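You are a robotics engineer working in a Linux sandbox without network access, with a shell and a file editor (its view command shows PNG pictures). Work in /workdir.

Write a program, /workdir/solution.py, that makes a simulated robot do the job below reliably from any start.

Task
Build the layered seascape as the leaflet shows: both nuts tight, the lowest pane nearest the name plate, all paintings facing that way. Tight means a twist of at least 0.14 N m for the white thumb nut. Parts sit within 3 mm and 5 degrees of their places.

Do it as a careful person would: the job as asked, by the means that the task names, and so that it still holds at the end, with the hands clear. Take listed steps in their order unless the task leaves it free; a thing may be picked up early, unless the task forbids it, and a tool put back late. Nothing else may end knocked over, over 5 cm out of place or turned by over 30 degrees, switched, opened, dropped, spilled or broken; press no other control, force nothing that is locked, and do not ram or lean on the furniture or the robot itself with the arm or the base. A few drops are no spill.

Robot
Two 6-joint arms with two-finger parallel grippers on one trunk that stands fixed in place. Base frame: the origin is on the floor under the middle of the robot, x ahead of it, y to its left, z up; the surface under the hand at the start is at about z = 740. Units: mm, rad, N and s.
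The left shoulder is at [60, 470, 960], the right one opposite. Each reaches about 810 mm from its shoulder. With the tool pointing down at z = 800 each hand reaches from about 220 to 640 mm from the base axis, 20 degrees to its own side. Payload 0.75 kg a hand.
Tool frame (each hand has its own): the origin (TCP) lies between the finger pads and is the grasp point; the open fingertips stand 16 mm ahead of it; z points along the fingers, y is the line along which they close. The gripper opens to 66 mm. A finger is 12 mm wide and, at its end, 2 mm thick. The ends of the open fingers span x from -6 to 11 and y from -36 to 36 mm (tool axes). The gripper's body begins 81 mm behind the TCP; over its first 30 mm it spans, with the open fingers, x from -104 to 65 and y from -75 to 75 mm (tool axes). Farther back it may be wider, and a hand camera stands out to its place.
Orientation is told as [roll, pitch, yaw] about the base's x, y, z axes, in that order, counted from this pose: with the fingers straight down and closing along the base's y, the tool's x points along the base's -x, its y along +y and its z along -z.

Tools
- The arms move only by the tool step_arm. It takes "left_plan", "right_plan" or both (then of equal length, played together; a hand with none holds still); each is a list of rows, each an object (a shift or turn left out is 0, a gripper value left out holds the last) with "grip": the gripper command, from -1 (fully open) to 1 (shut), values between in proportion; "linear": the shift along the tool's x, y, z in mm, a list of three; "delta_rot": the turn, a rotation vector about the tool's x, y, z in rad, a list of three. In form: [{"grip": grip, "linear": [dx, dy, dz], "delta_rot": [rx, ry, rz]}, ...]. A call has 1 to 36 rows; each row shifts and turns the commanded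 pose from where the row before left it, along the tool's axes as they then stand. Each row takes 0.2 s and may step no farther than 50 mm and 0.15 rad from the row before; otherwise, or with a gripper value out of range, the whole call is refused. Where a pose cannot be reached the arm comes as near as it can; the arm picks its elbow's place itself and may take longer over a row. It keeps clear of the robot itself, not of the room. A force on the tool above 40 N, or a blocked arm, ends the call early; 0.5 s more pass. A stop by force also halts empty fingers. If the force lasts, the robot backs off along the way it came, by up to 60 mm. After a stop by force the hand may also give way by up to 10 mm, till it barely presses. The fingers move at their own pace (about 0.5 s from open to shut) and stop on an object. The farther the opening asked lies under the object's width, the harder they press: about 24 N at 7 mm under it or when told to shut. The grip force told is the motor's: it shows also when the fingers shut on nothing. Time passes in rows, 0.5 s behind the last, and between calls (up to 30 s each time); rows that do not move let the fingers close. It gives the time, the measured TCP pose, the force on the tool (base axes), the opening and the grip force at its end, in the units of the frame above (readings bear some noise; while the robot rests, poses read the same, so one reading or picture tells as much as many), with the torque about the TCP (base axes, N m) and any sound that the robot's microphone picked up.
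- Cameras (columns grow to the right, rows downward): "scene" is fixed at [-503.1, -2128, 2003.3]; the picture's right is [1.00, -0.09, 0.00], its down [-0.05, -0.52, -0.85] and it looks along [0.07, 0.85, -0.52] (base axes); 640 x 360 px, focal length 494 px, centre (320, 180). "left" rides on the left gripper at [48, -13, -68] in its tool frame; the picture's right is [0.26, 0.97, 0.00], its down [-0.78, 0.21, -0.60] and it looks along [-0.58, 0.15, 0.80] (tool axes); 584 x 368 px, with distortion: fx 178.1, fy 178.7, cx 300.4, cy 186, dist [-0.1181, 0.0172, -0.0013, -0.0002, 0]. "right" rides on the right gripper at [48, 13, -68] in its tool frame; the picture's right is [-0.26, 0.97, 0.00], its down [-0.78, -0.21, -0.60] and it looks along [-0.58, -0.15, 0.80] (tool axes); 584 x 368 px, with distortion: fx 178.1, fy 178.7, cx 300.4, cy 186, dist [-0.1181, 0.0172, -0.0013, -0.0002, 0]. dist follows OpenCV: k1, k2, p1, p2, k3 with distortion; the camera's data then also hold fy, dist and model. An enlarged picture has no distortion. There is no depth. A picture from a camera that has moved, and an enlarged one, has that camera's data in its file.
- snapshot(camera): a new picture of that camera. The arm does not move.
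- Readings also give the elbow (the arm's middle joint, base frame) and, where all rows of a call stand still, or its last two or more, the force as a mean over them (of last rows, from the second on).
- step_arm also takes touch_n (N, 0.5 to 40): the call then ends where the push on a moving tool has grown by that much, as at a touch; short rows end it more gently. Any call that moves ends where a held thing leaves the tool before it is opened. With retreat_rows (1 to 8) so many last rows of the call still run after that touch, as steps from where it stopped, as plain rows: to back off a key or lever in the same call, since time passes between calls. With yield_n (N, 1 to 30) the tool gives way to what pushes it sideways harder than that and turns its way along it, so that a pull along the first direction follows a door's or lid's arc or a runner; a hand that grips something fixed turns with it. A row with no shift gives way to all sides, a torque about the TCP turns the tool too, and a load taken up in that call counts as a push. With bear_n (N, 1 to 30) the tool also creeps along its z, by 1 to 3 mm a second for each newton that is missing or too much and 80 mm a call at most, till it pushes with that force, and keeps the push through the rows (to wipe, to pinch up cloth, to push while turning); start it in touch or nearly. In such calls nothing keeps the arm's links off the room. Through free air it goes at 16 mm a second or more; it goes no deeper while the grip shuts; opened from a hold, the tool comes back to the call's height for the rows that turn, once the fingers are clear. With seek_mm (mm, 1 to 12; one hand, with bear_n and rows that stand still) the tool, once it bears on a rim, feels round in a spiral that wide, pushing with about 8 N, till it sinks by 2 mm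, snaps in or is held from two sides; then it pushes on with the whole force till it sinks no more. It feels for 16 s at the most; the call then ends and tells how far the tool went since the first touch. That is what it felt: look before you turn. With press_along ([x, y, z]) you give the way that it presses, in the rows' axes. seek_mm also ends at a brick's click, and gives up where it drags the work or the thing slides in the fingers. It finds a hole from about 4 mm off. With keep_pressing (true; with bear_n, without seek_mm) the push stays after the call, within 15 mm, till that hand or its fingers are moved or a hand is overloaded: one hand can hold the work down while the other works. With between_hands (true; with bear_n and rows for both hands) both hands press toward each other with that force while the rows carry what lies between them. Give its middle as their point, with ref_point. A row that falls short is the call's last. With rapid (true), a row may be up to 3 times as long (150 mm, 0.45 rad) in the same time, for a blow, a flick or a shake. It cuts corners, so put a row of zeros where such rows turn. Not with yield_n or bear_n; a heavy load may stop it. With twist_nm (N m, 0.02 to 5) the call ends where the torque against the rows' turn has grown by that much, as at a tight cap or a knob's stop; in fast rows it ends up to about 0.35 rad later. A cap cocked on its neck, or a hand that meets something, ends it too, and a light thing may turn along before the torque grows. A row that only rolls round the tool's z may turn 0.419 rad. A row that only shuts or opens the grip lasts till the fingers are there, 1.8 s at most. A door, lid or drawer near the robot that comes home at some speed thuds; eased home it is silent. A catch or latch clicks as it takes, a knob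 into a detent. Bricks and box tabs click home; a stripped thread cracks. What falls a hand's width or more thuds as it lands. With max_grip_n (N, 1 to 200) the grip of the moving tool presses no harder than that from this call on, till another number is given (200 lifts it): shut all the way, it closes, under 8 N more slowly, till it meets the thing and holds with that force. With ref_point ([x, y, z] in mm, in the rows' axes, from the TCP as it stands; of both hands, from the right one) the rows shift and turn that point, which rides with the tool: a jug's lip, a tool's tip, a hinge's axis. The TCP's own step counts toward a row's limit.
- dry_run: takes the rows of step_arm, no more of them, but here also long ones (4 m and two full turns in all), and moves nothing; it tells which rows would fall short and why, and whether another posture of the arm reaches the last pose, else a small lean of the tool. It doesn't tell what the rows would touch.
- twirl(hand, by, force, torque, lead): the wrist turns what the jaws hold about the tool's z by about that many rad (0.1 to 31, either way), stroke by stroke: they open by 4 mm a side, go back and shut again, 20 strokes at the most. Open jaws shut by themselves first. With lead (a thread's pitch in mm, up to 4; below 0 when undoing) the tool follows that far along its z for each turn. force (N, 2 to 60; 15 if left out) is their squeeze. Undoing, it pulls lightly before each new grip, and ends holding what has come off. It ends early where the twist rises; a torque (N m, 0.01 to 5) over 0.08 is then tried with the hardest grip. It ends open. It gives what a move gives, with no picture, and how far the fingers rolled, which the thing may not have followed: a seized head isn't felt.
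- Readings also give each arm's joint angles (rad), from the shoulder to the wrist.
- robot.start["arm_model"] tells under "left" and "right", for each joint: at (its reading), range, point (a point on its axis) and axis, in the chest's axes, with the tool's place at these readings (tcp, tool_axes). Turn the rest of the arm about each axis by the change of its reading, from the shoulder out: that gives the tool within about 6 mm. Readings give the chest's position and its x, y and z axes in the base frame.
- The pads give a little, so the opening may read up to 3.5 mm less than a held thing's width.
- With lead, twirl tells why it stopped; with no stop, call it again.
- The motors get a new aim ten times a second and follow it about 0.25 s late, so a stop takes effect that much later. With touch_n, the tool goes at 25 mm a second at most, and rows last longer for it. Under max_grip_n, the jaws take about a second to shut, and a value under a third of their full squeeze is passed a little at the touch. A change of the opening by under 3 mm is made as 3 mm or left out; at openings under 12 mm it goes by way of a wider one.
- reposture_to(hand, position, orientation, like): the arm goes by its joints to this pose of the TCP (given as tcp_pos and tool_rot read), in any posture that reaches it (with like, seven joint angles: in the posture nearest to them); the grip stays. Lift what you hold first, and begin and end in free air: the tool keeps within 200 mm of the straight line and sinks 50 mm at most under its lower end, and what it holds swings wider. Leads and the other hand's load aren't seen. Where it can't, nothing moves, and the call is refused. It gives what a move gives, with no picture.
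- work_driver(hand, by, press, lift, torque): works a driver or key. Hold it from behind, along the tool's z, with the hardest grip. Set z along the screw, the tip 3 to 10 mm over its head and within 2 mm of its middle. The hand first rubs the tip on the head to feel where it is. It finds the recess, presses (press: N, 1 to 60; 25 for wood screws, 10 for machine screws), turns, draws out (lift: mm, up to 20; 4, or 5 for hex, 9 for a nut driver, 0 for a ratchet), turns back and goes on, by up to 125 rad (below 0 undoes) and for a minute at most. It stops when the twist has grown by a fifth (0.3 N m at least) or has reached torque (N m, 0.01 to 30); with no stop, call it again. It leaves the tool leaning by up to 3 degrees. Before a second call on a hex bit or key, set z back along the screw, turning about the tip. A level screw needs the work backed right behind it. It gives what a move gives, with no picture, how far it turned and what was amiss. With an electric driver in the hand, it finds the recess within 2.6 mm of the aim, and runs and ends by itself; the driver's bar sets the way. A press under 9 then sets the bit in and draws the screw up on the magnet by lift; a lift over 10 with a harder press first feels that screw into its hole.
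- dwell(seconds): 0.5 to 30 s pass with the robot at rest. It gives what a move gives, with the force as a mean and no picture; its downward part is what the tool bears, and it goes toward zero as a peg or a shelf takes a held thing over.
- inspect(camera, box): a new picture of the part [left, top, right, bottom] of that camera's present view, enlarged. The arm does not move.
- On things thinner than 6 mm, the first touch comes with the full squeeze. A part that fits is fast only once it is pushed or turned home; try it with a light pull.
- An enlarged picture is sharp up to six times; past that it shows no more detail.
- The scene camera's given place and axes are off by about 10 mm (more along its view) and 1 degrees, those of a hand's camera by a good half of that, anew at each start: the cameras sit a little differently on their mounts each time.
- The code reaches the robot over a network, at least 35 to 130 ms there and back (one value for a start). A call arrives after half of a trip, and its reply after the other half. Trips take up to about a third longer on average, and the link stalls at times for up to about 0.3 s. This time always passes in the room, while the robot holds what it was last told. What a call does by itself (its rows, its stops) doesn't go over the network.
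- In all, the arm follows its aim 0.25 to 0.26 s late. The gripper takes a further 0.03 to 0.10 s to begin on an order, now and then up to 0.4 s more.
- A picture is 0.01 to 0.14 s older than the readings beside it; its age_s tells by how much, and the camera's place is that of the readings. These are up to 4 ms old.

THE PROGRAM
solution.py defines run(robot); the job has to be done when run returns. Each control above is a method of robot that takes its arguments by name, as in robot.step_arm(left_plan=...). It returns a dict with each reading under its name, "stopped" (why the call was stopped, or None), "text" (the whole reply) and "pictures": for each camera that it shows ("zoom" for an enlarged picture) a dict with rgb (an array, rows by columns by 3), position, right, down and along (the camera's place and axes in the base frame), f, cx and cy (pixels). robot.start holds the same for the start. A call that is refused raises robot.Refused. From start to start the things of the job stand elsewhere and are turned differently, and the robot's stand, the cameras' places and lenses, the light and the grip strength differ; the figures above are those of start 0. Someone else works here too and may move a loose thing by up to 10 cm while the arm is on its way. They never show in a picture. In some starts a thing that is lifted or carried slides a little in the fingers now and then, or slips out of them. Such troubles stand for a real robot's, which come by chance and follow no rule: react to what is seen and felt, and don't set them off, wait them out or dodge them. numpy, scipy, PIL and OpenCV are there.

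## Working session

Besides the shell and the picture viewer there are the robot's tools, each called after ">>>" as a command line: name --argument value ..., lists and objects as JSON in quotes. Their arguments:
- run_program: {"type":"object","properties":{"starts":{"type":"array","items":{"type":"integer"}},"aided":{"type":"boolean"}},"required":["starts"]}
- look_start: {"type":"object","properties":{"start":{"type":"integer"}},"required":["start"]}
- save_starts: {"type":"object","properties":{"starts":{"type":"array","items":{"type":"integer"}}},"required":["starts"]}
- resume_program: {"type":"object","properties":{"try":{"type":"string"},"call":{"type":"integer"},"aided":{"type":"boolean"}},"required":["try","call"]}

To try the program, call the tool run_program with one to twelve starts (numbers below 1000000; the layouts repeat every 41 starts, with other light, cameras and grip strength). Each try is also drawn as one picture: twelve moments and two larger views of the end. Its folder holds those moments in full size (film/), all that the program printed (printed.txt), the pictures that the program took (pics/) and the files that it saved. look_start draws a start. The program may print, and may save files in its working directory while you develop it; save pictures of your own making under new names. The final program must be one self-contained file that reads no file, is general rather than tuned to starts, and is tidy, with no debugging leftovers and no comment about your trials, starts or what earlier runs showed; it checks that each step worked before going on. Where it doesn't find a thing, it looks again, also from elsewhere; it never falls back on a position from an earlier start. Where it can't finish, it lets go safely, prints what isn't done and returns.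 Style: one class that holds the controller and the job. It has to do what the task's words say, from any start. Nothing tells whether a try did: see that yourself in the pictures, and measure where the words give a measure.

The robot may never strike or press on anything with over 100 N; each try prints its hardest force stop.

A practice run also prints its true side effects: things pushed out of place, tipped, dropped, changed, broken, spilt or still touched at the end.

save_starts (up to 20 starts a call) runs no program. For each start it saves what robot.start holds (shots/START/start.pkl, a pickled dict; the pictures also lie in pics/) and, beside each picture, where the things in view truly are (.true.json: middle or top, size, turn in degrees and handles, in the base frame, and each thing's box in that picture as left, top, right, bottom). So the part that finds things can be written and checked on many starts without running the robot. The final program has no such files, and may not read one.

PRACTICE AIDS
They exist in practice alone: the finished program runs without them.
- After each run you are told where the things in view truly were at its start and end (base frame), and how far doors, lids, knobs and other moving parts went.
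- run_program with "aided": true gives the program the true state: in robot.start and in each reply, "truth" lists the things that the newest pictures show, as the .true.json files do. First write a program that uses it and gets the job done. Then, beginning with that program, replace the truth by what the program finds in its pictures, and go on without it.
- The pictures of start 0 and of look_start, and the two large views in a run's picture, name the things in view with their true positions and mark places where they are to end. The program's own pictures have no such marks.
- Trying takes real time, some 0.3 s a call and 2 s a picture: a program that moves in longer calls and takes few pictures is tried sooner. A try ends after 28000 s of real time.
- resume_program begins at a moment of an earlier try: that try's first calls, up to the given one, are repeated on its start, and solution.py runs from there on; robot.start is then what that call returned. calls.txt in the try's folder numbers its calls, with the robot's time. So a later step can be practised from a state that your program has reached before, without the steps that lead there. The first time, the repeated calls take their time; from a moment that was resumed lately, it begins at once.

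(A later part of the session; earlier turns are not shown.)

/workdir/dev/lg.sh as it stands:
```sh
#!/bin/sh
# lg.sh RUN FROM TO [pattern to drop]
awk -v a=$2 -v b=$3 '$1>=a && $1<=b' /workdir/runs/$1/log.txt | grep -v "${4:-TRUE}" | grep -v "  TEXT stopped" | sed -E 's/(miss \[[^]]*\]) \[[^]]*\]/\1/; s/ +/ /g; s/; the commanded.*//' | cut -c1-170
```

```bash
cd /workdir && sh dev/lg.sh 038_start492 504 600 XXXX | head -150
```

```text
504 see base True 0.69/185/1.0 0.70/180/0.7 0.70/181/0.5 moved (0.1,0.1,0.0|-0.0,0.0,0.0) pose (421.7,25.3,750.1|-0.2,0.0,-2.5)
504 see base True 0.71/85/1.0 moved (-0.4,-0.3,-0.6|-0.1,0.1,0.0) pose (421.7,25.3,750.0|-0.2,0.0,-2.4)
504 see hill pane True 0.70/135/0.8 0.70/135/0.8 0.70/136/0.7 moved (-0.0,-0.0,0.3|-0.7,0.1,-0.0) pose (44.0,-0.0,31.1|-0.5,0.6,-90.0)
504 see hill pane None 0.50/87/2.0 moved (0.0,0.0,0.0|-0.0,0.0,-0.0) pose (44.0,-0.0,31.1|-0.5,0.6,-90.0)
504 REVIEW -> None
504 PLACE -> None
504 MOUNT -> None
504 MARK hill t 884.4
504 MOUNT sunset pane
504 STAGE sunset pane
504 PLAN sunset pane ('left', 0, 4.7, np.float64(53.0), '(-7.3,0.0,117.0|-49.6,0.0,173.0)')
504 STAGE -> ..
504 PICK sunset pane
504 TAKE_HOLD sunset pane
504 LOCATE sunset pane
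505 travel right True [ 300. -330. 1000.] miss [-1.14 0.02 -1.05]
506 travel left True [617.75 336.12 987.75] miss [ 0.68 -1.57 1.38]
507 TRUE white glass block [798.0, 483.0, 751.0] yaw -105.0 z [740.0, 762.0] tilt=0
507 see board True 0.61/68/1.7 0.65/68/1.4 0.69/68/0.9 moved (-2.1,0.4,-0.5|0.1,0.2,-0.0) pose (603.3,28.2,750.1|0.1,-0.0,-0.2)
507 see sunset pane True 0.70/143/2.1 0.71/143/1.3 0.71/142/0.4 moved (0.4,-0.4,-0.3|-4.7,-0.0,0.0) pose (46.5,294.6,-0.1|-3.7,3.7,-89.9)
507 LOCATE -> None
509 travel left True [645.64 329.84 902.19] miss [-0.79 -2.09 -0.31]
510 see board True 0.72/141/2.1 moved (0.9,-0.3,-0.6|-0.0,0.1,0.1) pose (603.6,28.0,750.1|0.1,0.0,-0.3)
510 DESCEND left
511 glide left True miss [-0.35 -0.34 -2.34] F [6.7, 0.0, 5.7] op 53.1 
512 glide left True miss [-0.04 0.09 -1.91] F [7.0, 0.0, 3.9] op 53.1 
513 glide left True miss [ 0.4 0.28 -1.77] F [6.6, -1.5, 5.7] op 53.1 
513 DESCEND -> True
514 grip left 0 -> 4.6 23.3
514 TAKE_HOLD -> True
515 glide left True miss [-1.09 1.65 -5.08] F [-1.4, -1.5, -9.5] op 4.6 in base (215.8,308.0,31.4|2.2,-1.9,-87.9)
515 PICK -> True
515 PLACE left
515 INSERT left
516 travel left True [488.48 38.27 936.42] miss [ 1.94 0.45 -3.88]
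516 POST_WATCHER left
517 travel right True [ 390.24 -17.97 1006.7 ] miss [-1.33 0.52 2.53]
517 POST_WATCHER -> None
518 TRUE sunset pane [490.0, 28.0, 882.0] yaw -92.0 z [815.0, 948.0] tilt=5
519 see base True 0.74/175/1.1 0.74/175/0.8 0.75/174/0.6 moved (-1.1,-0.1,-0.6|0.0,0.1,0.0) pose (421.6,25.1,750.1|-0.2,0.1,-2.4)
519 see base True 0.67/26/0.3 moved (0.2,-0.3,0.3|-0.0,-0.0,0.0) pose (421.6,25.1,750.1|-0.2,0.0,-2.4)
519 see sunset pane True 0.62/184/1.0 0.62/184/0.6 0.65/184/1.9 moved (-0.7,0.1,-1.1|0.0,0.5,-0.0) pose (-54.5,-0.0,100.6|-172.8,-0.0,-50.3)
519 see sunset pane True 0.54/64/1.9 moved (-0.0,-0.1,0.6|-0.0,-0.0,-0.0) pose (-54.2,0.0,100.2|172.8,0.0,50.3)
520 glide left True miss [ 0.63 -0.96 1.81] F [20.8, -14.0, -1.4] op 4.6 in base (66.2,-5.1,67.0|-4.8,-4.4,-90.0)
521 TRUE sunset pane [489.0, 26.0, 879.0] yaw -92.0 z [812.0, 946.0] tilt=6
522 see base True 0.73/172/0.8 0.73/175/0.6 0.74/172/0.4 moved (-0.0,-0.3,0.0|-0.0,0.0,-0.1) pose (421.6,25.2,750.1|-0.2,0.1,-2.4)
522 see base None 0.65/24/0.2 moved (0.0,0.0,0.0|-0.0,0.0,-0.0) pose (421.6,25.2,750.1|-0.2,0.1,-2.4)
522 see sunset pane True 0.62/181/0.6 0.63/180/1.9 0.66/180/1.6 moved (-0.1,0.2,-0.3|0.0,0.0,0.0) pose (-54.4,0.0,100.2|-172.8,-0.0,-50.3)
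522 see sunset pane True 0.58/64/1.1 moved (-0.0,-0.0,0.2|-0.0,-0.0,-0.0) pose (-54.3,0.0,100.0|-172.8,-0.1,-50.3)
523 glide left True miss [ 0.93 -0.37 3.55] F [19.8, -11.5, -1.7] op 4.6 in base (67.6,-4.9,61.8|-4.5,-5.0,-90.0)
525 glide left True miss [-2.48 -1.53 -5.21] F [21.5, -17.0, -4.7] op 4.6 in base (63.5,1.3,42.1|-4.8,-4.7,-90.2)
528 glide left True miss [3.57 1.22 5.8 ] F [-17.8, 17.2, 3.1] op 4.6 in base (70.4,1.0,37.9|0.0,-0.7,-89.6)
529 ENTERED left
530 TRUE sunset pane [491.0, 20.0, 848.0] yaw -92.0 z [776.0, 920.0] tilt=12
531 see base True 0.75/187/0.6 0.75/187/0.6 0.76/189/0.5 moved (-0.1,0.0,0.2|0.0,0.0,-0.0) pose (421.6,25.2,750.1|-0.2,0.1,-2.4)
531 see base True 0.68/36/0.4 moved (0.4,-0.2,0.1|-0.0,-0.1,0.0) pose (421.6,25.1,750.1|-0.2,0.1,-2.4)
531 see sunset pane False 0.42/117/1.7 0.42/114/0.9 0.49/119/1.2 moved (-0.0,0.0,0.0|0.0,-0.0,-0.0) pose (-54.4,0.0,100.0|-172.8,-0.1,-50.3)
531 see sunset pane True 0.38/65/1.4 0.42/63/1.7 0.74/57/2.1 moved (19.5,-1.0,3.6|-0.6,-11.1,-0.6) pose (-36.0,1.1,107.5|176.2,0.7,33.1)
531 ENTERED -> False
532 glide left True miss [-0.15 -1.5 -3.12] F [-1.4, -0.6, -10.7] op 4.6 in base (67.3,-17.4,65.3|-9.7,-8.2,-89.8)
533 travel left True [488.06 35.82 936.31] miss [ 0.76 -0.32 3.9 ]
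534 TRUE sunset pane [490.0, 25.0, 889.0] yaw -92.0 z [821.0, 957.0] tilt=7
535 see base True 0.76/171/0.5 0.76/171/0.5 0.76/168/0.4 moved (-0.1,0.0,0.1|0.0,0.0,0.0) pose (421.6,25.1,750.1|-0.2,0.1,-2.4)
535 see base True 0.71/43/0.4 moved (0.0,0.2,-0.0|0.0,-0.0,-0.1) pose (421.6,25.1,750.1|-0.2,0.1,-2.4)
535 see sunset pane True 0.67/184/1.5 0.67/184/1.5 0.68/184/1.2 moved (2.6,-1.2,-0.6|-0.3,-1.2,0.1) pose (-33.8,1.9,108.7|176.2,0.4,31.2)
535 see sunset pane True 0.70/58/0.4 moved (0.1,-0.1,0.2|-0.0,-0.0,0.0) pose (-33.6,2.0,108.6|176.2,0.4,31.2)
536 glide left True miss [-0.43 0.78 -9.74] F [-14.8, 11.2, -3.0] op 4.6 in base (63.9,-2.7,55.4|-5.0,-3.6,-89.6)
537 TRUE sunset pane [489.0, 28.0, 866.0] yaw -91.0 z [800.0, 932.0] tilt=5
538 see base True 0.75/179/0.5 0.75/179/0.5 0.76/176/0.4 moved (-0.0,-0.1,0.1|0.0,0.0,0.0) pose (421.6,25.1,750.2|-0.2,0.1,-2.4)
538 see base True 0.72/51/0.4 moved (-0.1,-0.1,0.1|-0.0,-0.0,-0.1) pose (421.6,25.1,750.2|-0.2,0.0,-2.4)
538 see sunset pane True 0.64/154/0.8 0.64/155/0.8 0.65/154/0.5 moved (0.3,-0.2,0.2|-0.1,-0.1,-0.0) pose (-33.5,2.1,108.6|176.2,0.4,31.0)
538 see sunset pane True 0.74/58/0.8 moved (0.0,0.1,0.0|0.0,0.0,0.0) pose (-33.4,2.0,108.6|176.2,0.3,31.1)
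539 glide left True miss [ 0.21 0.13 -4.36] F [26.2, -19.5, -1.4] op 4.6 in base (65.7,-3.7,53.8|-4.6,-4.3,-90.1)
541 glide left True miss [-1.56 -3.75 -1.7 ] F [20.7, -17.8, -3.6] op 4.6 in base (63.8,-1.4,45.6|-5.2,-4.6,-90.2)
544 glide left True miss [3.73 3.75 7.38] F [-1.3, 6.5, 11.6] op 4.6 in base (69.9,4.3,39.4|0.1,-0.2,-89.4)
545 ENTERED left
546 TRUE seascape base [423.0, 26.0, 778.0] yaw -92.0 z [750.0, 806.0] tilt=0
546 TRUE notched rail [426.0, 92.0, 785.0] yaw 88.0 z [772.0, 798.0] tilt=0
546 TRUE wave pane [401.0, 27.0, 818.0] yaw -92.0 z [781.0, 855.0] tilt=0
546 TRUE boat pane [423.0, 26.0, 824.0] yaw -92.0 z [781.0, 867.0] tilt=0
546 TRUE sunset pane [491.0, 21.0, 849.0] yaw -92.0 z [778.0, 920.0] tilt=11
547 see base True 0.75/182/0.9 0.74/186/0.5 0.74/187/0.4 moved (0.0,-0.4,-0.1|-0.0,0.0,-0.0) pose (421.6,25.0,750.2|-0.2,0.0,-2.4)
547 see base True 0.68/46/0.4 moved (0.3,-0.2,0.1|-0.0,-0.1,-0.0) pose (421.6,24.9,750.2|-0.2,0.0,-2.5)
547 see sunset pane True 0.42/116/0.9 0.46/117/1.8 0.64/120/1.5 moved (17.1,-0.1,2.6|-0.0,-9.9,-0.1) pose (-16.6,2.2,112.0|178.2,0.2,15.7)
547 see sunset pane True 0.67/52/1.0 moved (0.4,-0.9,-0.2|-0.5,-0.2,-0.2) pose (-16.2,3.1,112.2|177.7,0.4,15.4)
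547 ENTERED -> False
548 glide left True miss [-0.45 -0.89 1.35] F [8.5, -7.4, -6.7] op 4.6 in base (67.6,-15.2,69.2|-8.7,-7.9,-89.7)
549 travel left True [487.98 33.26 936.78] miss [-0.24 0.65 0.96]
550 TRUE sunset pane [490.0, 27.0, 886.0] yaw -92.0 z [819.0, 953.0] tilt=6
551 see base True 0.76/171/0.6 0.77/171/0.5 0.78/167/0.5 moved (-0.1,-0.0,0.1|0.0,0.0,0.0) pose (421.6,24.9,750.2|-0.2,0.0,-2.4)
551 see base True 0.75/74/0.3 moved (0.1,0.2,0.0|0.0,-0.0,-0.0) pose (421.5,24.9,750.2|-0.2,0.0,-2.4)
551 see sunset pane True 0.70/182/1.5 0.70/182/0.7 0.70/182/0.6 moved (1.0,-0.2,-0.4|-0.0,-0.4,-0.1) pose (-15.5,3.2,112.7|177.7,0.5,14.7)
551 see sunset pane True 0.61/52/1.1 moved (-0.1,0.3,0.1|0.1,0.0,0.0) pose (-15.5,2.9,112.6|177.8,0.4,14.7)
552 glide left True miss [-0.65 -0.43 -5.62] F [-8.0, 7.8, 0.4] op 4.6 in base (64.4,-4.5,59.6|-4.9,-4.2,-90.2)
553 TRUE sunset pane [489.0, 26.0, 871.0] yaw -92.0 z [804.0, 937.0] tilt=6
554 see base True 0.75/176/0.4 0.76/176/0.5 0.77/168/0.9 moved (-0.0,-0.0,0.1|0.0,0.0,-0.0) pose (421.5,24.9,750.2|-0.2,0.0,-2.5)
554 see base True 0.72/68/0.5 moved (0.2,0.1,-0.0|0.0,-0.0,-0.0) pose (421.5,24.8,750.2|-0.1,0.0,-2.5)
554 see sunset pane True 0.68/165/0.5 0.68/165/0.3 0.69/166/0.3 moved (0.2,0.1,0.1|0.0,-0.1,-0.0) pose (-15.4,2.9,112.6|177.8,0.4,14.7)
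554 see sunset pane True 0.54/52/1.1 moved (-0.1,0.1,-0.0|0.0,0.0,0.0) pose (-15.5,2.7,112.6|177.9,0.4,14.7)
555 glide left True miss [-0.57 -1.23 -2.66] F [28.1, -23.8, 1.2] op 4.6 in base (65.2,-5.5,55.6|-4.7,-4.5,-90.1)
558 glide left True miss [-1.71 -3.08 -1.96] F [25.9, -24.3, 0.0] op 4.6 in base (64.0,-0.1,45.3|-4.9,-4.5,-90.1)
560 glide left True miss [ 0.09 -0.58 9.03] F [12.0, -10.7, 1.4] op 4.6 in base (67.0,-1.3,41.1|-0.1,-0.8,-90.0)
561 ENTERED left
562 TRUE sunset pane [490.0, 14.0, 849.0] yaw -92.0 z [777.0, 922.0] tilt=12
563 see base True 0.76/181/0.7 0.76/182/0.6 0.76/183/0.4 moved (0.1,-0.3,0.1|-0.0,-0.0,-0.1) pose (421.5,24.8,750.2|-0.1,0.0,-2.5)
563 see base True 0.67/77/0.6 moved (0.5,-0.2,0.0|-0.0,-0.1,-0.0) pose (421.5,24.7,750.2|-0.1,0.0,-2.5)
563 see sunset pane True 0.44/105/0.7 0.47/108/2.0 0.65/109/1.7 moved (19.7,-0.2,1.9|-0.1,-11.2,-0.3) pose (4.1,3.0,113.9|178.4,0.6,-2.8)
563 see sunset pane True 0.63/48/0.3 moved (-0.2,0.3,-0.2|0.1,0.1,0.1) pose (4.0,2.7,114.1|178.5,0.4,-2.7)
563 ENTERED -> False
564 glide left True miss [-12.8 9.8 -22.43] F [16.2, -14.2, -2.8] op 4.6 in base (48.2,-7.2,44.8|-9.3,-5.1,-89.1)
565 glide left True miss [-2.11 0.64 -0.47] F [24.3, -22.7, -0.6] op 4.6 in base (66.0,-21.8,38.7|-9.0,-10.2,-89.8)
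565 INSERT -> True
565 RELEASE left sunset pane base
566 grip left 10 -> 9.2 0.1
567 glide left True miss [-1.89 0.71 1.88] F [25.1, -21.7, 2.3] op 9.2 
567 RELEASE -> None
567 REVIEW left sunset pane
568 TRUE hill pane [464.0, 25.0, 836.0] yaw -92.0 z [781.0, 891.0] tilt=3
568 TRUE sunset pane [477.0, 23.0, 845.0] yaw -93.0 z [772.0, 918.0] tilt=18
569 see base True 0.73/188/0.8 0.73/188/0.4 0.73/188/0.3 moved (-0.1,0.1,0.1|0.0,0.0,0.0) pose (421.5,24.7,750.2|-0.1,0.0,-2.5)
569 see base False 0.44/113/0.3 moved (-0.0,0.0,0.0|0.0,0.0,-0.0) pose (421.5,24.7,750.2|-0.1,0.0,-2.5)
569 see sunset pane False 0.38/161/2.8 0.38/163/2.1 0.41/164/1.7 moved (-0.0,-0.0,-0.0|-0.0,0.0,-0.0) pose (66.0,0.0,31.0|0.0,0.0,-90.0)
569 see sunset pane False 0.34/57/2.3 0.34/57/1.7 0.42/109/1.9 moved (-0.0,0.0,0.0|-0.0,0.0,-0.0) pose (66.0,0.0,31.0|0.0,0.0,-90.0)
569 LOCATE sunset pane
570 travel right True [ 300. -330. 1000.] miss [-2.82 2.82 -1.77]
571 travel left True [ 436.92 65.76 1004.22] miss [-0.67 -1.13 -0.59]
572 see base True 0.57/200/0.5 0.57/200/0.5 0.57/205/0.6 moved (0.3,0.2,-0.2|0.0,-0.0,-0.1) pose (421.5,24.7,750.2|-0.1,0.0,-2.5)
572 see sunset pane None 0.08/86/2.6 0.51/53/3.2 0.56/53/1.4 moved (-0.0,0.0,-0.0|0.0,0.0,0.0) pose (66.0,0.0,31.0|0.0,0.0,-90.0)
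573 travel left True [ 468.15 76.96 1009.42] miss [-1.57 -0.19 3.2 ]
574 see base True 0.56/135/0.4 0.56/134/0.4 0.56/133/0.3 moved (-0.1,-0.5,0.0|-0.0,0.0,0.0) pose (421.5,24.6,750.2|-0.1,0.0,-2.5)
574 see sunset pane None 0.32/43/0.2 0.34/43/0.6 0.54/112/1.6 moved (0.0,-0.0,0.0|0.0,-0.0,-0.0) pose (66.0,0.0,31.0|0.0,0.0,-90.0)
575 travel left True [ 457.47 64.34 1012.67] miss [ 0.31 -1.4 1.27]
576 see base True 0.67/33/0.4 0.68/33/0.3 0.68/33/0.1 moved (-0.2,0.6,-0.3|0.1,0.0,-0.0) pose (421.5,24.7,750.2|-0.1,0.0,-2.5)
576 see sunset pane None 0.12/85/2.7 0.48/49/3.2 0.55/47/1.7 moved (-0.0,-0.0,0.0|-0.0,0.0,-0.0) pose (66.0,0.0,31.0|0.0,0.0,-90.0)
577 travel left True [ 300. 330. 1000.] miss [-2.56 1.54 -1.45]
578 travel right True [ 459.41 -30.16 1008.42] miss [2.93 1.85 0.59]
579 see base True 0.63/35/1.0 0.63/34/0.6 0.63/33/0.2 moved (0.6,1.2,0.4|0.1,-0.1,0.1) pose (421.6,24.8,750.2|-0.1,0.0,-2.5)
579 see sunset pane False 0.09/114/0.3 0.53/57/3.2 0.60/59/1.3 moved (-0.0,0.0,0.0|0.0,0.0,-0.0) pose (66.0,0.0,31.0|0.0,0.0,-90.0)
579 SEARCH sunset pane
579 FIND_PANE sunset pane
579 MATCH sunset pane
579 see sunset pane None 0.82/41/1.8 moved (0.0,0.0,0.0|0.0,0.0,0.0) pose (459.0,37.1,864.8|-112.5,117.7,-32.9)
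579 see sunset pane True 0.64/75/1.2 moved (6.5,1.5,2.2|0.5,1.0,-0.8) pose (458.2,30.6,862.8|-113.2,117.3,-34.5)
579 see sunset pane None 0.48/32/1.2 moved (-0.2,-0.1,0.0|0.0,-0.0,0.0) pose (458.2,30.6,862.8|-113.2,117.3,-34.5)
579 see sunset pane None 0.56/46/2.5 moved (0.0,0.0,0.0|0.0,-0.0,-0.0) pose (458.2,30.6,862.8|-113.2,117.3,-34.5)
579 MATCH -> True
579 FIND_PANE -> True
579 SEARCH -> None
579 LOCATE -> None
579 REVIEW -> None
```

```bash
cd /workdir && cat src/d_motion.py; grep -n "def ways_in" -A28 src/b_shapes.py; grep -n "way=" -B3 -A3 src/c_core.py src/b_shapes.py
```

```text
    # ------------------------------------------------------------ motion

    def lag(self, hand, q, way):
        """How far the aim must lead each joint, against its weight and its friction."""
        weight, trim = weight_torques(hand, q), self.arms[hand].trim
        friction = JOINT_FRICTION + 0.00155 * abs(weight) * [0, 1, 0, 0, 0, 0]
        return weight * JOINT_GIVE + way * friction + (trim[0] * (1 - way) + trim[1] * (1 + way)) / 2

    def aim_for(self, hand, q, way):
        return np.clip(q + self.lag(hand, q, way), AIM_LOW, AIM_HIGH)

    def sync(self, hand):
        """Sets the aim outright, in free air; rows only tell how it changes."""
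        arm = self.arms[hand]
        aim = self.aim_for(hand, arm.q, 0)
        M = forward(hand, aim) @ DOWN
        try:
            reply = self.call("reposture_to", hand=hand, position=M[:3, 3].tolist(),
                              orientation=Rotation.from_matrix(M[:3, :3]).as_euler("xyz").tolist(),
                              like=list(self.reply[hand + "_joint angles"]))
        except self.robot.Refused:
            return
        arm.aim, arm.way, arm.synced = aim, np.zeros(6), not reply["stopped"]

    def play(self, hand, rows, aim):
        """Plays rows that end at this aim. False after a stop or a shortfall, which leave the arm where it is."""
        arm = self.arms[hand]
        arm.aim = aim
        for first in range(0, len(rows), 36):
            reply = self.call("step_arm", **{hand + "_plan": rows[first:first + 36]})
            short = "out of reach" in reply["text"]
            if short:
                arm.failed.append(forward(hand, aim))
            if short or reply["stopped"]:
                arm.aim, arm.way, arm.synced = self.aim_for(hand, arm.q, 0), np.zeros(6), False
            for name, each in self.arms.items():
                if each.held is not None and not self.holding(name, each.held):
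                    raise LookupError(f"the {each.held.name} has left the fingers")
            if short or reply["stopped"]:
                return False
        return True

    def drive(self, hand, path, pace=1.0, free=True, grip=None, swings=None):
        """Moves through these joint readings. In free air, learns from where the arm comes to rest.

        swings are turns of the wrist's joints that are laid over the last stretch.
        """
        arm = self.arms[hand]
        q, aims = arm.q, [arm.aim]
        for target in path:
            way = np.where(abs(target - q) > WORTH_TURNING, np.sign(target - q), arm.way)
            if (way != arm.way)[1:3].any():
                aims.append(self.aim_for(hand, q, way))
            aims.append(self.aim_for(hand, target, way))
            q, arm.way = target, way
        if swings is not None:
            arm.way[3:] = 0
            shares = np.minimum(np.linspace(0.1, 1.3, len(swings)), 1)[:, None]
            aims[-1:] = (aims[-2] + shares * (self.aim_for(hand, q, arm.way) - aims[-2])
                         + swings + np.sign(swings.round(4)) * JOINT_FRICTION)
        rows = [row for a, b in itertools.pairwise(aims) for row in rows_between(hand, a, b, pace)]
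        if grip is not None:
            rows[0]["grip"] = grip
        arrived = self.play(hand, rows + [{}], aims[-1])
        if arrived and free:
            learnt = np.where([arm.way <= 0, arm.way > 0], 0.3, 0.1) * np.clip(q - arm.q, -0.02, 0.02)
            arm.trim = np.clip(arm.trim + learnt, -0.02, 0.02)
        return arrived

    def glide(self, hand, poses, **options):
        """Moves the tool through these poses, straight from each to the next."""
        path = np.vstack([line(a, b) for a, b in itertools.pairwise([self.tool(hand), *poses])])
        return self.drive(hand, self.joints(hand, path), **options)

    def lower(self, hand, goal, sway=(0, 0)):
        """A short step that may meet something; false if the tool stays above the goal.

        The wrist meanwhile sways the held thing in shrinking loops, so far along and across itself.
        """
        if any(sway):
            wrist, thing = carry(goal, -200 * Z), goal @ self.arms[hand].held.pose
            angles = np.arange(18) * pi / 2
            loops = np.c_[np.cos(angles), np.sin(angles)] * sway * np.r_[np.linspace(1.1, 0.3, 17), 0][:, None]
            lever = thing[:3, 3] - wrist
            turns = np.cross(lever, loops @ thing[:3, :2].T) / (lever @ lever)
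            swings = backward(hand, pose(turns, wrist) @ move(-wrist) @ goal) - backward(hand, goal)
            arrived = self.drive(hand, self.joints(hand, goal[None]), free=False, swings=swings)
        else:
            arrived = self.glide(hand, [goal], pace=0.3, free=False)
        return arrived and (self.tool(hand) - goal)[2, 3] < 3.5

    def obstacles(self, *skip):
        """Points on all things that stand on the table or the base, but these."""
        return np.vstack([np.empty((0, 3))] + [
            carry(self.frame(thing), thing.shape.cloud) for thing in self.things
            if self.known(thing) and not isinstance(thing.carrier, str) and not any(thing is s for s in skip)])

    def around(self, hand):
        """Points on everything that this hand must not touch on its way."""
        other = self.arms[OTHER[hand]]
        load = [] if other.held is None else [carry(other.held.pose, other.held.shape.cloud)]
        return np.vstack([self.obstacles(), carry(self.tool(OTHER[hand]), np.vstack([HAND_CLOUD] + load))])

    def ground(self, points):
        """Height of the felt, the table or the robot's stand under these points, or of what may lie far out."""
        if not self.known(self.board):
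            return FLOOR + 130 + 0 * points[..., 0]
        beyond = (abs(carry(inv(self.frame(self.board)), points)[..., :2]) - [275, 380]).max(-1)
        table = np.where(beyond < 0, FLOOR, TABLE + np.clip((beyond - 40) / 5, 0, 60))
        return np.where(points[..., 0] < 182, 862, table)

    def clearance(self, tools, opening, points, load=None):
        """Least gap round a hand at each of these poses; load holds the corners of what it carries."""
        solids = hand_solids(opening) + ([] if load is None else [load])
        corners = carry(tools, np.vstack(solids))
        gaps = (corners[..., 2] - self.ground(corners)).min(1) + 5
        hulls = [planes_of(corners).astype(np.float32) for corners in solids]
        for number, tool in enumerate(tools):
            local = carry(inv(tool), points).astype(np.float32)
            local = local[(abs(local[:, :2]) < 160).all(1) & (local[:, 2] < 170)]
            for planes in hulls:
                gaps[number] = (planes[:, :3] @ local.T + planes[:, 3:]).max(0).min(initial=gaps[number])
        return gaps

    def travel(self, hand, goal, grip=None):
        """Goes to a pose in free air, over whatever is in the way."""
        if not self.arms[hand].synced:
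            self.sync(hand)
        held = self.arms[hand].held
        load = None if held is None else carry(held.pose, held.shape.corners)
        opening = self.opening(hand) if grip is None else max(self.opening(hand), 33 * (1 - grip))
        start, points, best = self.tool(hand), self.around(hand), (-np.inf, None)
        for rise in (None, 0, 25, 50, 80, 110, 150, 200):
            if rise is None:
                path = self.joints(hand, np.array([goal]))
            else:
                top = max(start[2, 3], goal[2, 3]) + rise
                up, down = (within_reach(hand, move((top - M[2, 3]) * Z) @ M) for M in (start, goal))
                path = self.joints(hand, np.vstack([line(start, up, 60), [down], line(down, goal, 60)]))
            dense = np.vstack([np.linspace(a, b, 2 + int(abs(b - a).max() / 0.04))
                               for a, b in itertools.pairwise([self.arms[hand].q, *path])])
            gaps = self.clearance(self.tool(hand, dense), opening, points, load)
            moved = np.r_[0, np.cumsum(norm(np.diff(self.tool(hand, dense)[:, :3, 3], axis=0), axis=1))]
            wanted = np.minimum(18, np.minimum(gaps[0] + 0.1 * moved, gaps[-1] + 0.1 * (moved[-1] - moved)) - 2)
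            if (gaps - wanted).min() > best[0]:
                best = (gaps - wanted).min(), path
            if best[0] >= 0:
                break
        return self.drive(hand, best[1], pace=1.0 if held is None else 0.8, grip=grip)

    def withdraw(self, hand):
        """Takes the hand out of the other one's way."""
        rest = flat(300, 330 * SIDE[hand], 0, 1000) @ DOWN
        if norm(self.tool(hand)[:3, 3] - rest[:3, 3]) > 30:
            self.travel(hand, rest)

    def grip(self, hand, opening):
        """Sets the opening; 0 is the full squeeze."""
        self.play(hand, [{"grip": grip_for(opening)}], self.arms[hand].aim)

    def roll(self, hand, goal, opening=None, pace=1.0):
        """Turns the last joint alone to this roll. Before a new opening, the other joints are set at rest."""
        arm = self.arms[hand]
        aim, rows = arm.aim, []
        if opening is not None:
            aim, arm.way = self.aim_for(hand, arm.q, 0), np.zeros(6)
            rows = rows_between(hand, arm.aim, aim) + [{"grip": grip_for(opening)}]
        angle = goal + SIDE[hand] * aim[5]
        count = int(abs(angle) / 0.41 / pace) + 1
        rows += [{"delta_rot": [0, 0, angle / count]}] * count
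        return self.play(hand, rows, np.r_[aim[:5], -SIDE[hand] * goal])

    def roll_at(self, hand, M):
        """How far the last joint is rolled with the tool at M."""
        return -SIDE[hand] * self.joints(hand, M)[5]

    def twist_felt(self, hand):
        """The torque against a clockwise roll."""
        return -reading_pose(self.reply, hand)[:3, 2] @ self.reply[hand + "_moment"]

    def wound_back(self, hand, M):
        """The turn about the upright that leaves a tool at M a full stroke to roll."""
        return spin(Z, STROKE + self.roll_at(hand, M))

    def lookout(self, target, distance, toward, points):
        """An empty hand and a pose, clear of the points, from which its camera sees the target about that way."""
        leans = radians([[x, y, 0] for x in range(-60, 61, 12) for y in range(-60, 61, 12) if np.hypot(x, y) < 65])
        turns = (pose(leans)[:, None] @ spin(Z, np.arange(12) * pi / 6) @ DOWN).reshape(-1, 4, 4)
        turns, ranges = np.tile(turns, (3, 1, 1)), np.repeat([1, 1.3, 1.7], len(turns))
        rays = carry(turns, CLEAR_RAY)
        eyes = target - distance * ranges[:, None] * rays
        blocked = np.zeros(len(eyes), bool)
        for thing in filter(self.known, self.things):
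            back = inv(self.frame(thing))
            blocked |= hidden(thing.shape.outer, carry(back, target), carry(back, eyes)) & ~hidden(
                thing.shape.outer, carry(back, target), carry(back, target - rays))
        options = []
        for hand, arm in self.arms.items():
            tools = move(eyes - carry(turns, arm.wide.mount[:3, 3])) @ turns
            cost = (self.effort(hand, tools) + 0.4 * norm(backward(hand, tools) - arm.q, axis=1) + 3 * ranges
                    + 6 * norm(rays - toward / norm(toward), axis=1) + np.where(blocked, np.inf, 0))
            for batch in np.argsort(cost)[:600].reshape(-1, 20) if arm.held is None else ():
                free = batch[np.isfinite(cost[batch]) & (self.clearance(tools[batch], 66, points) > 20)]
                if len(free):
                    options.append((cost[free[0]], hand, tools[free[0]]))
                    break
        return min(options, key=lambda option: option[0])[1:] if options else None

    def view_from(self, target, distance, toward=-Z, points=None):
        """Takes the camera of an empty hand to where it sees this point, and gives its picture."""
        found = self.lookout(target, distance, toward, self.obstacles())
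        if found is None:
            return None
        hand, tool = found
        self.make_room(hand, tool)
        self.travel(hand, tool, grip=-1)
        return self.photograph(hand, points)

    def make_room(self, hand, tool):
        """Withdraws the other hand if it is empty and near this one's way."""
        gap = min(SIDE[hand] * (M - self.tool(OTHER[hand]))[1, 3] for M in (tool, self.tool(hand)))
        if gap < 300 and self.arms[OTHER[hand]].held is None:
            self.withdraw(OTHER[hand])
src/c_core.py-100-        for number, hand in enumerate(SIDE):
src/c_core.py-101-            q = backward(hand, reading_pose(self.reply, hand))
src/c_core.py-102-            self.arms[hand] = Record(block=np.arange(len(ARM_SPREAD)) + number * len(ARM_SPREAD),
src/c_core.py:103:                                     q=q, slack_at=q, aim=q, way=np.zeros(6), trim=np.zeros((2, 6)),
src/c_core.py-104-                                     synced=False, held=None, failed=[])
src/c_core.py-105-        for hand, arm in self.arms.items():
src/c_core.py-106-            arm.wide = self.view_of(hand, robot.start["pictures"][hand])
--
src/c_core.py-113-        self.leaflet = self.add("leaflet", leaflet_model())
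src/c_core.py-114-        self.bar = self.add("light bar", bar_model(), least_size=12, least_share=0.6, feature=whiteness,
src/c_core.py-115-                            grasps=grasps((-40, -20, 0, 20, 40), 14.5, both_ways, LEANS), width=22,
src/c_core.py:116:                            way=BAR_WAY, short=7.3)
src/c_core.py-117-        self.rails = [self.add("rail", rail_model(), least_size=15, least_share=0.52, feature=brownness,
src/c_core.py-118-                               grasps=grasps((-55, -33, -11, 11, 33, 55), (16, 23), both_ways, LEANS), width=33.5,
src/c_core.py:119:                               way=RAIL_WAY, short=5.5) for _ in range(2)]
src/c_core.py-120-        self.nuts = [self.add("nut", nut_model(), least_size=4, least_share=0.55, feature=whiteness,
src/c_core.py:121:                              grasps=nut_grasps, width=20.7, way=NUT_WAY, short=10.5) for _ in range(2)]
src/c_core.py-122-        self.panes = [self.add(name + " pane", pane_model(height, *painting), least_size=15, least_share=0.5,
src/c_core.py-123-                               grasps=grasps((-20, -10, 0, 10, 20), height - 11, both_ways, LEANS), width=5,
src/c_core.py:124:                               way=BETWEEN_NUTS_WAY if name == "boat" else PANE_WAY, short=5.5)
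src/c_core.py-125-                      for name, (height, *painting) in PANES.items()]
src/c_core.py-126-
src/c_core.py-127-    # ------------------------------------------------------------ estimation
```

```bash
cd /workdir && sh dev/lg.sh 038_start487 332 420 XXXX | grep -v "TRUE [^s]" | head -120; ls runs/038_start487/ | tail -30
```

```text
332 see base True 0.71/618/1.6 0.71/618/1.2 0.71/617/1.1 moved (-0.1,0.1,-0.4|0.0,0.0,0.1) pose (443.1,32.0,749.8|0.3,-0.3,-5.3)
332 see base True 0.73/387/1.2 moved (-0.1,0.5,0.1|0.1,-0.0,-0.1) pose (443.0,32.0,749.8|0.3,-0.3,-5.3)
332 see sand pane True 0.70/204/2.6 0.70/204/2.1 0.70/205/1.0 moved (0.3,0.3,0.3|-1.2,0.1,-0.3) pose (-65.8,-0.2,31.1|-0.8,1.1,-90.3)
332 see sand pane None 0.76/97/3.0 moved (-0.0,0.0,0.0|0.0,0.0,0.0) pose (-65.8,-0.2,31.1|-0.8,1.1,-90.3)
332 REVIEW -> None
332 PLACE -> None
332 MOUNT -> None
332 MARK sand t 612.3
332 MOUNT surf pane
332 STAGE surf pane
332 PLAN surf pane ('left', 0, 0.1, np.float64(53.0), '(-1.5,0.0,60.0|0.0,0.0,180.0)')
332 STAGE -> ..
332 PICK surf pane
332 TAKE_HOLD surf pane
332 LOCATE surf pane
333 travel right True [ 300. -330. 1000.] miss [1.17 1.93 1.79]
334 travel left True [351.79 327.59 927.2 ] miss [ 0.79 0.78 -1.25]
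335 see board True 0.76/144/0.6 0.76/144/0.6 0.79/144/1.5 moved (0.1,0.1,0.1|-0.0,-0.0,-0.0) pose (599.2,39.3,750.1|0.0,-0.1,-0.3)
335 see surf pane True 0.51/112/0.6 0.52/112/0.5 0.52/112/0.4 moved (0.6,-0.3,-0.1|-0.0,-0.0,0.0) pose (-215.2,274.5,-0.0|-0.0,0.0,-90.0)
335 LOCATE -> None
337 travel left True [385.61 316.58 844.7 ] miss [-1.04 -1.24 0.34]
338 see board True 0.86/169/1.1 moved (0.7,0.3,0.9|-0.0,-0.1,0.1) pose (599.2,39.4,750.1|0.0,-0.1,-0.3)
338 DESCEND left
339 glide left True miss [-0.24 -1.15 0.71] F [2.5, -0.3, 6.0] op 53.0 
340 glide left True miss [-0.12 -1.21 0.59] F [3.1, -1.2, 4.0] op 53.0 
341 glide left True miss [ 0.03 -0.15 0.02] F [2.0, -1.9, 4.6] op 53.0 
341 DESCEND -> True
342 grip left 0 -> 4.4 25.8
342 TAKE_HOLD -> True
343 RECOVER surf pane
343 RELEASE left surf pane board
344 grip left 10 -> 10.1 0.0
345 glide left True miss [-0.23 0.2 -0.11] F [-0.5, -0.3, -9.1] op 10.1 
345 RELEASE -> None
345 LOCATE surf pane
346 travel left True [340.49 327.16 912.79] miss [-0.12 -0.3 0.89]
347 TRUE sand pane [377.0, 40.0, 806.0] yaw -95.0 z [781.0, 831.0] tilt=0
347 TRUE surf pane [347.0, 317.0, 758.0] yaw -90.0 z [748.0, 768.0] tilt=104
347 see board False 0.47/152/0.4 moved (0.0,0.0,-0.0|0.0,0.0,-0.0) pose (599.2,39.4,750.1|0.0,-0.1,-0.3)
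348 travel left True [455.86 355.13 894.94] miss [-1.08 -0.92 0.51]
349 see board True 0.76/152/0.9 moved (1.1,-0.5,0.8|-0.1,-0.1,0.1) pose (599.3,39.4,750.1|0.0,-0.1,-0.3)
350 travel left True [339.22 408.47 874.2 ] miss [ 0.37 -0.43 -0.15]
351 see board True 0.56/169/0.9 moved (-0.5,0.0,0.0|0.1,-0.0,-0.1) pose (599.1,39.5,750.1|0.0,-0.1,-0.3)
352 travel left True [315.81 224.23 861.37] miss [-0.56 -0.94 0.37]
353 see board True 0.67/200/2.4 moved (-0.4,-1.3,1.7|-0.0,-0.1,-0.0) pose (598.8,39.5,750.2|0.0,-0.1,-0.3)
353 SEARCH surf pane
353 FIND_PANE surf pane
353 MATCH surf pane
353 MATCH -> False
353 FIND_PANE -> False
354 travel left True [ 300. 330. 1000.] miss [-0.67 0. -0.23]
355 travel left True [ 310. 320. 1000.] miss [-1.64 0.8 -0.78]
357 travel left True [330. 200. 960.] miss [ 1.1 -1.25 -0. ]
359 travel left True [320. 120. 990.] miss [ 1.93 0.44 -0.33]
361 travel left True [ 400. 130. 1000.] miss [-0.19 -0.31 -0.6 ]
363 travel left True [440. 110. 980.] miss [ 0.49 -0.27 -0.35]
365 travel left True [ 600. 280. 1010.] miss [-0.32 0.5 0.24]
367 travel left True [ 480. 330. 1010.] miss [-0.75 -0.24 -0.59]
369 travel left True [ 300. 330. 1000.] miss [ 1.72 -0.87 -0.97]
370 travel right True [ 310. -320. 1000.] miss [-0.88 -1.44 -1.19]
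372 travel right True [ 330. -200. 960.] miss [ 1. 0.08 -0.56]
374 travel right True [ 320. -120. 990.] miss [-0.81 -0.75 -2.08]
376 travel right True [ 400. -130. 1000.] miss [-0.18 -0.95 -0.13]
378 travel right True [ 440. -110. 980.] miss [-0.13 0.65 1.61]
380 travel right True [ 600. -280. 1010.] miss [ 0.65 -0.8 -0.36]
382 travel right True [ 480. -330. 1010.] miss [ 1.46 -0.54 1.55]
384 travel right True [ 300. -330. 1000.] miss [ 1.53 -0.64 0.46]
384 FIND_PANE surf pane
384 MATCH surf pane
384 MATCH -> False
384 FIND_PANE -> False
384 Traceback (most recent call last):
ov257.jpg
ov260.jpg
ov264.jpg
ov268.jpg
ov271.jpg
ov274.jpg
ov278.jpg
ov281.jpg
ov284.jpg
ov287.jpg
ov304.jpg
ov306.jpg
ov309.jpg
ov317.jpg
ov318.jpg
ov320.jpg
ov321.jpg
ov327.jpg
ov328.jpg
ov331.jpg
ov332.jpg
ov335.jpg
ov338.jpg
ov347.jpg
ov349.jpg
ov351.jpg
ov353.jpg
pics
printed.txt
solution.py
```

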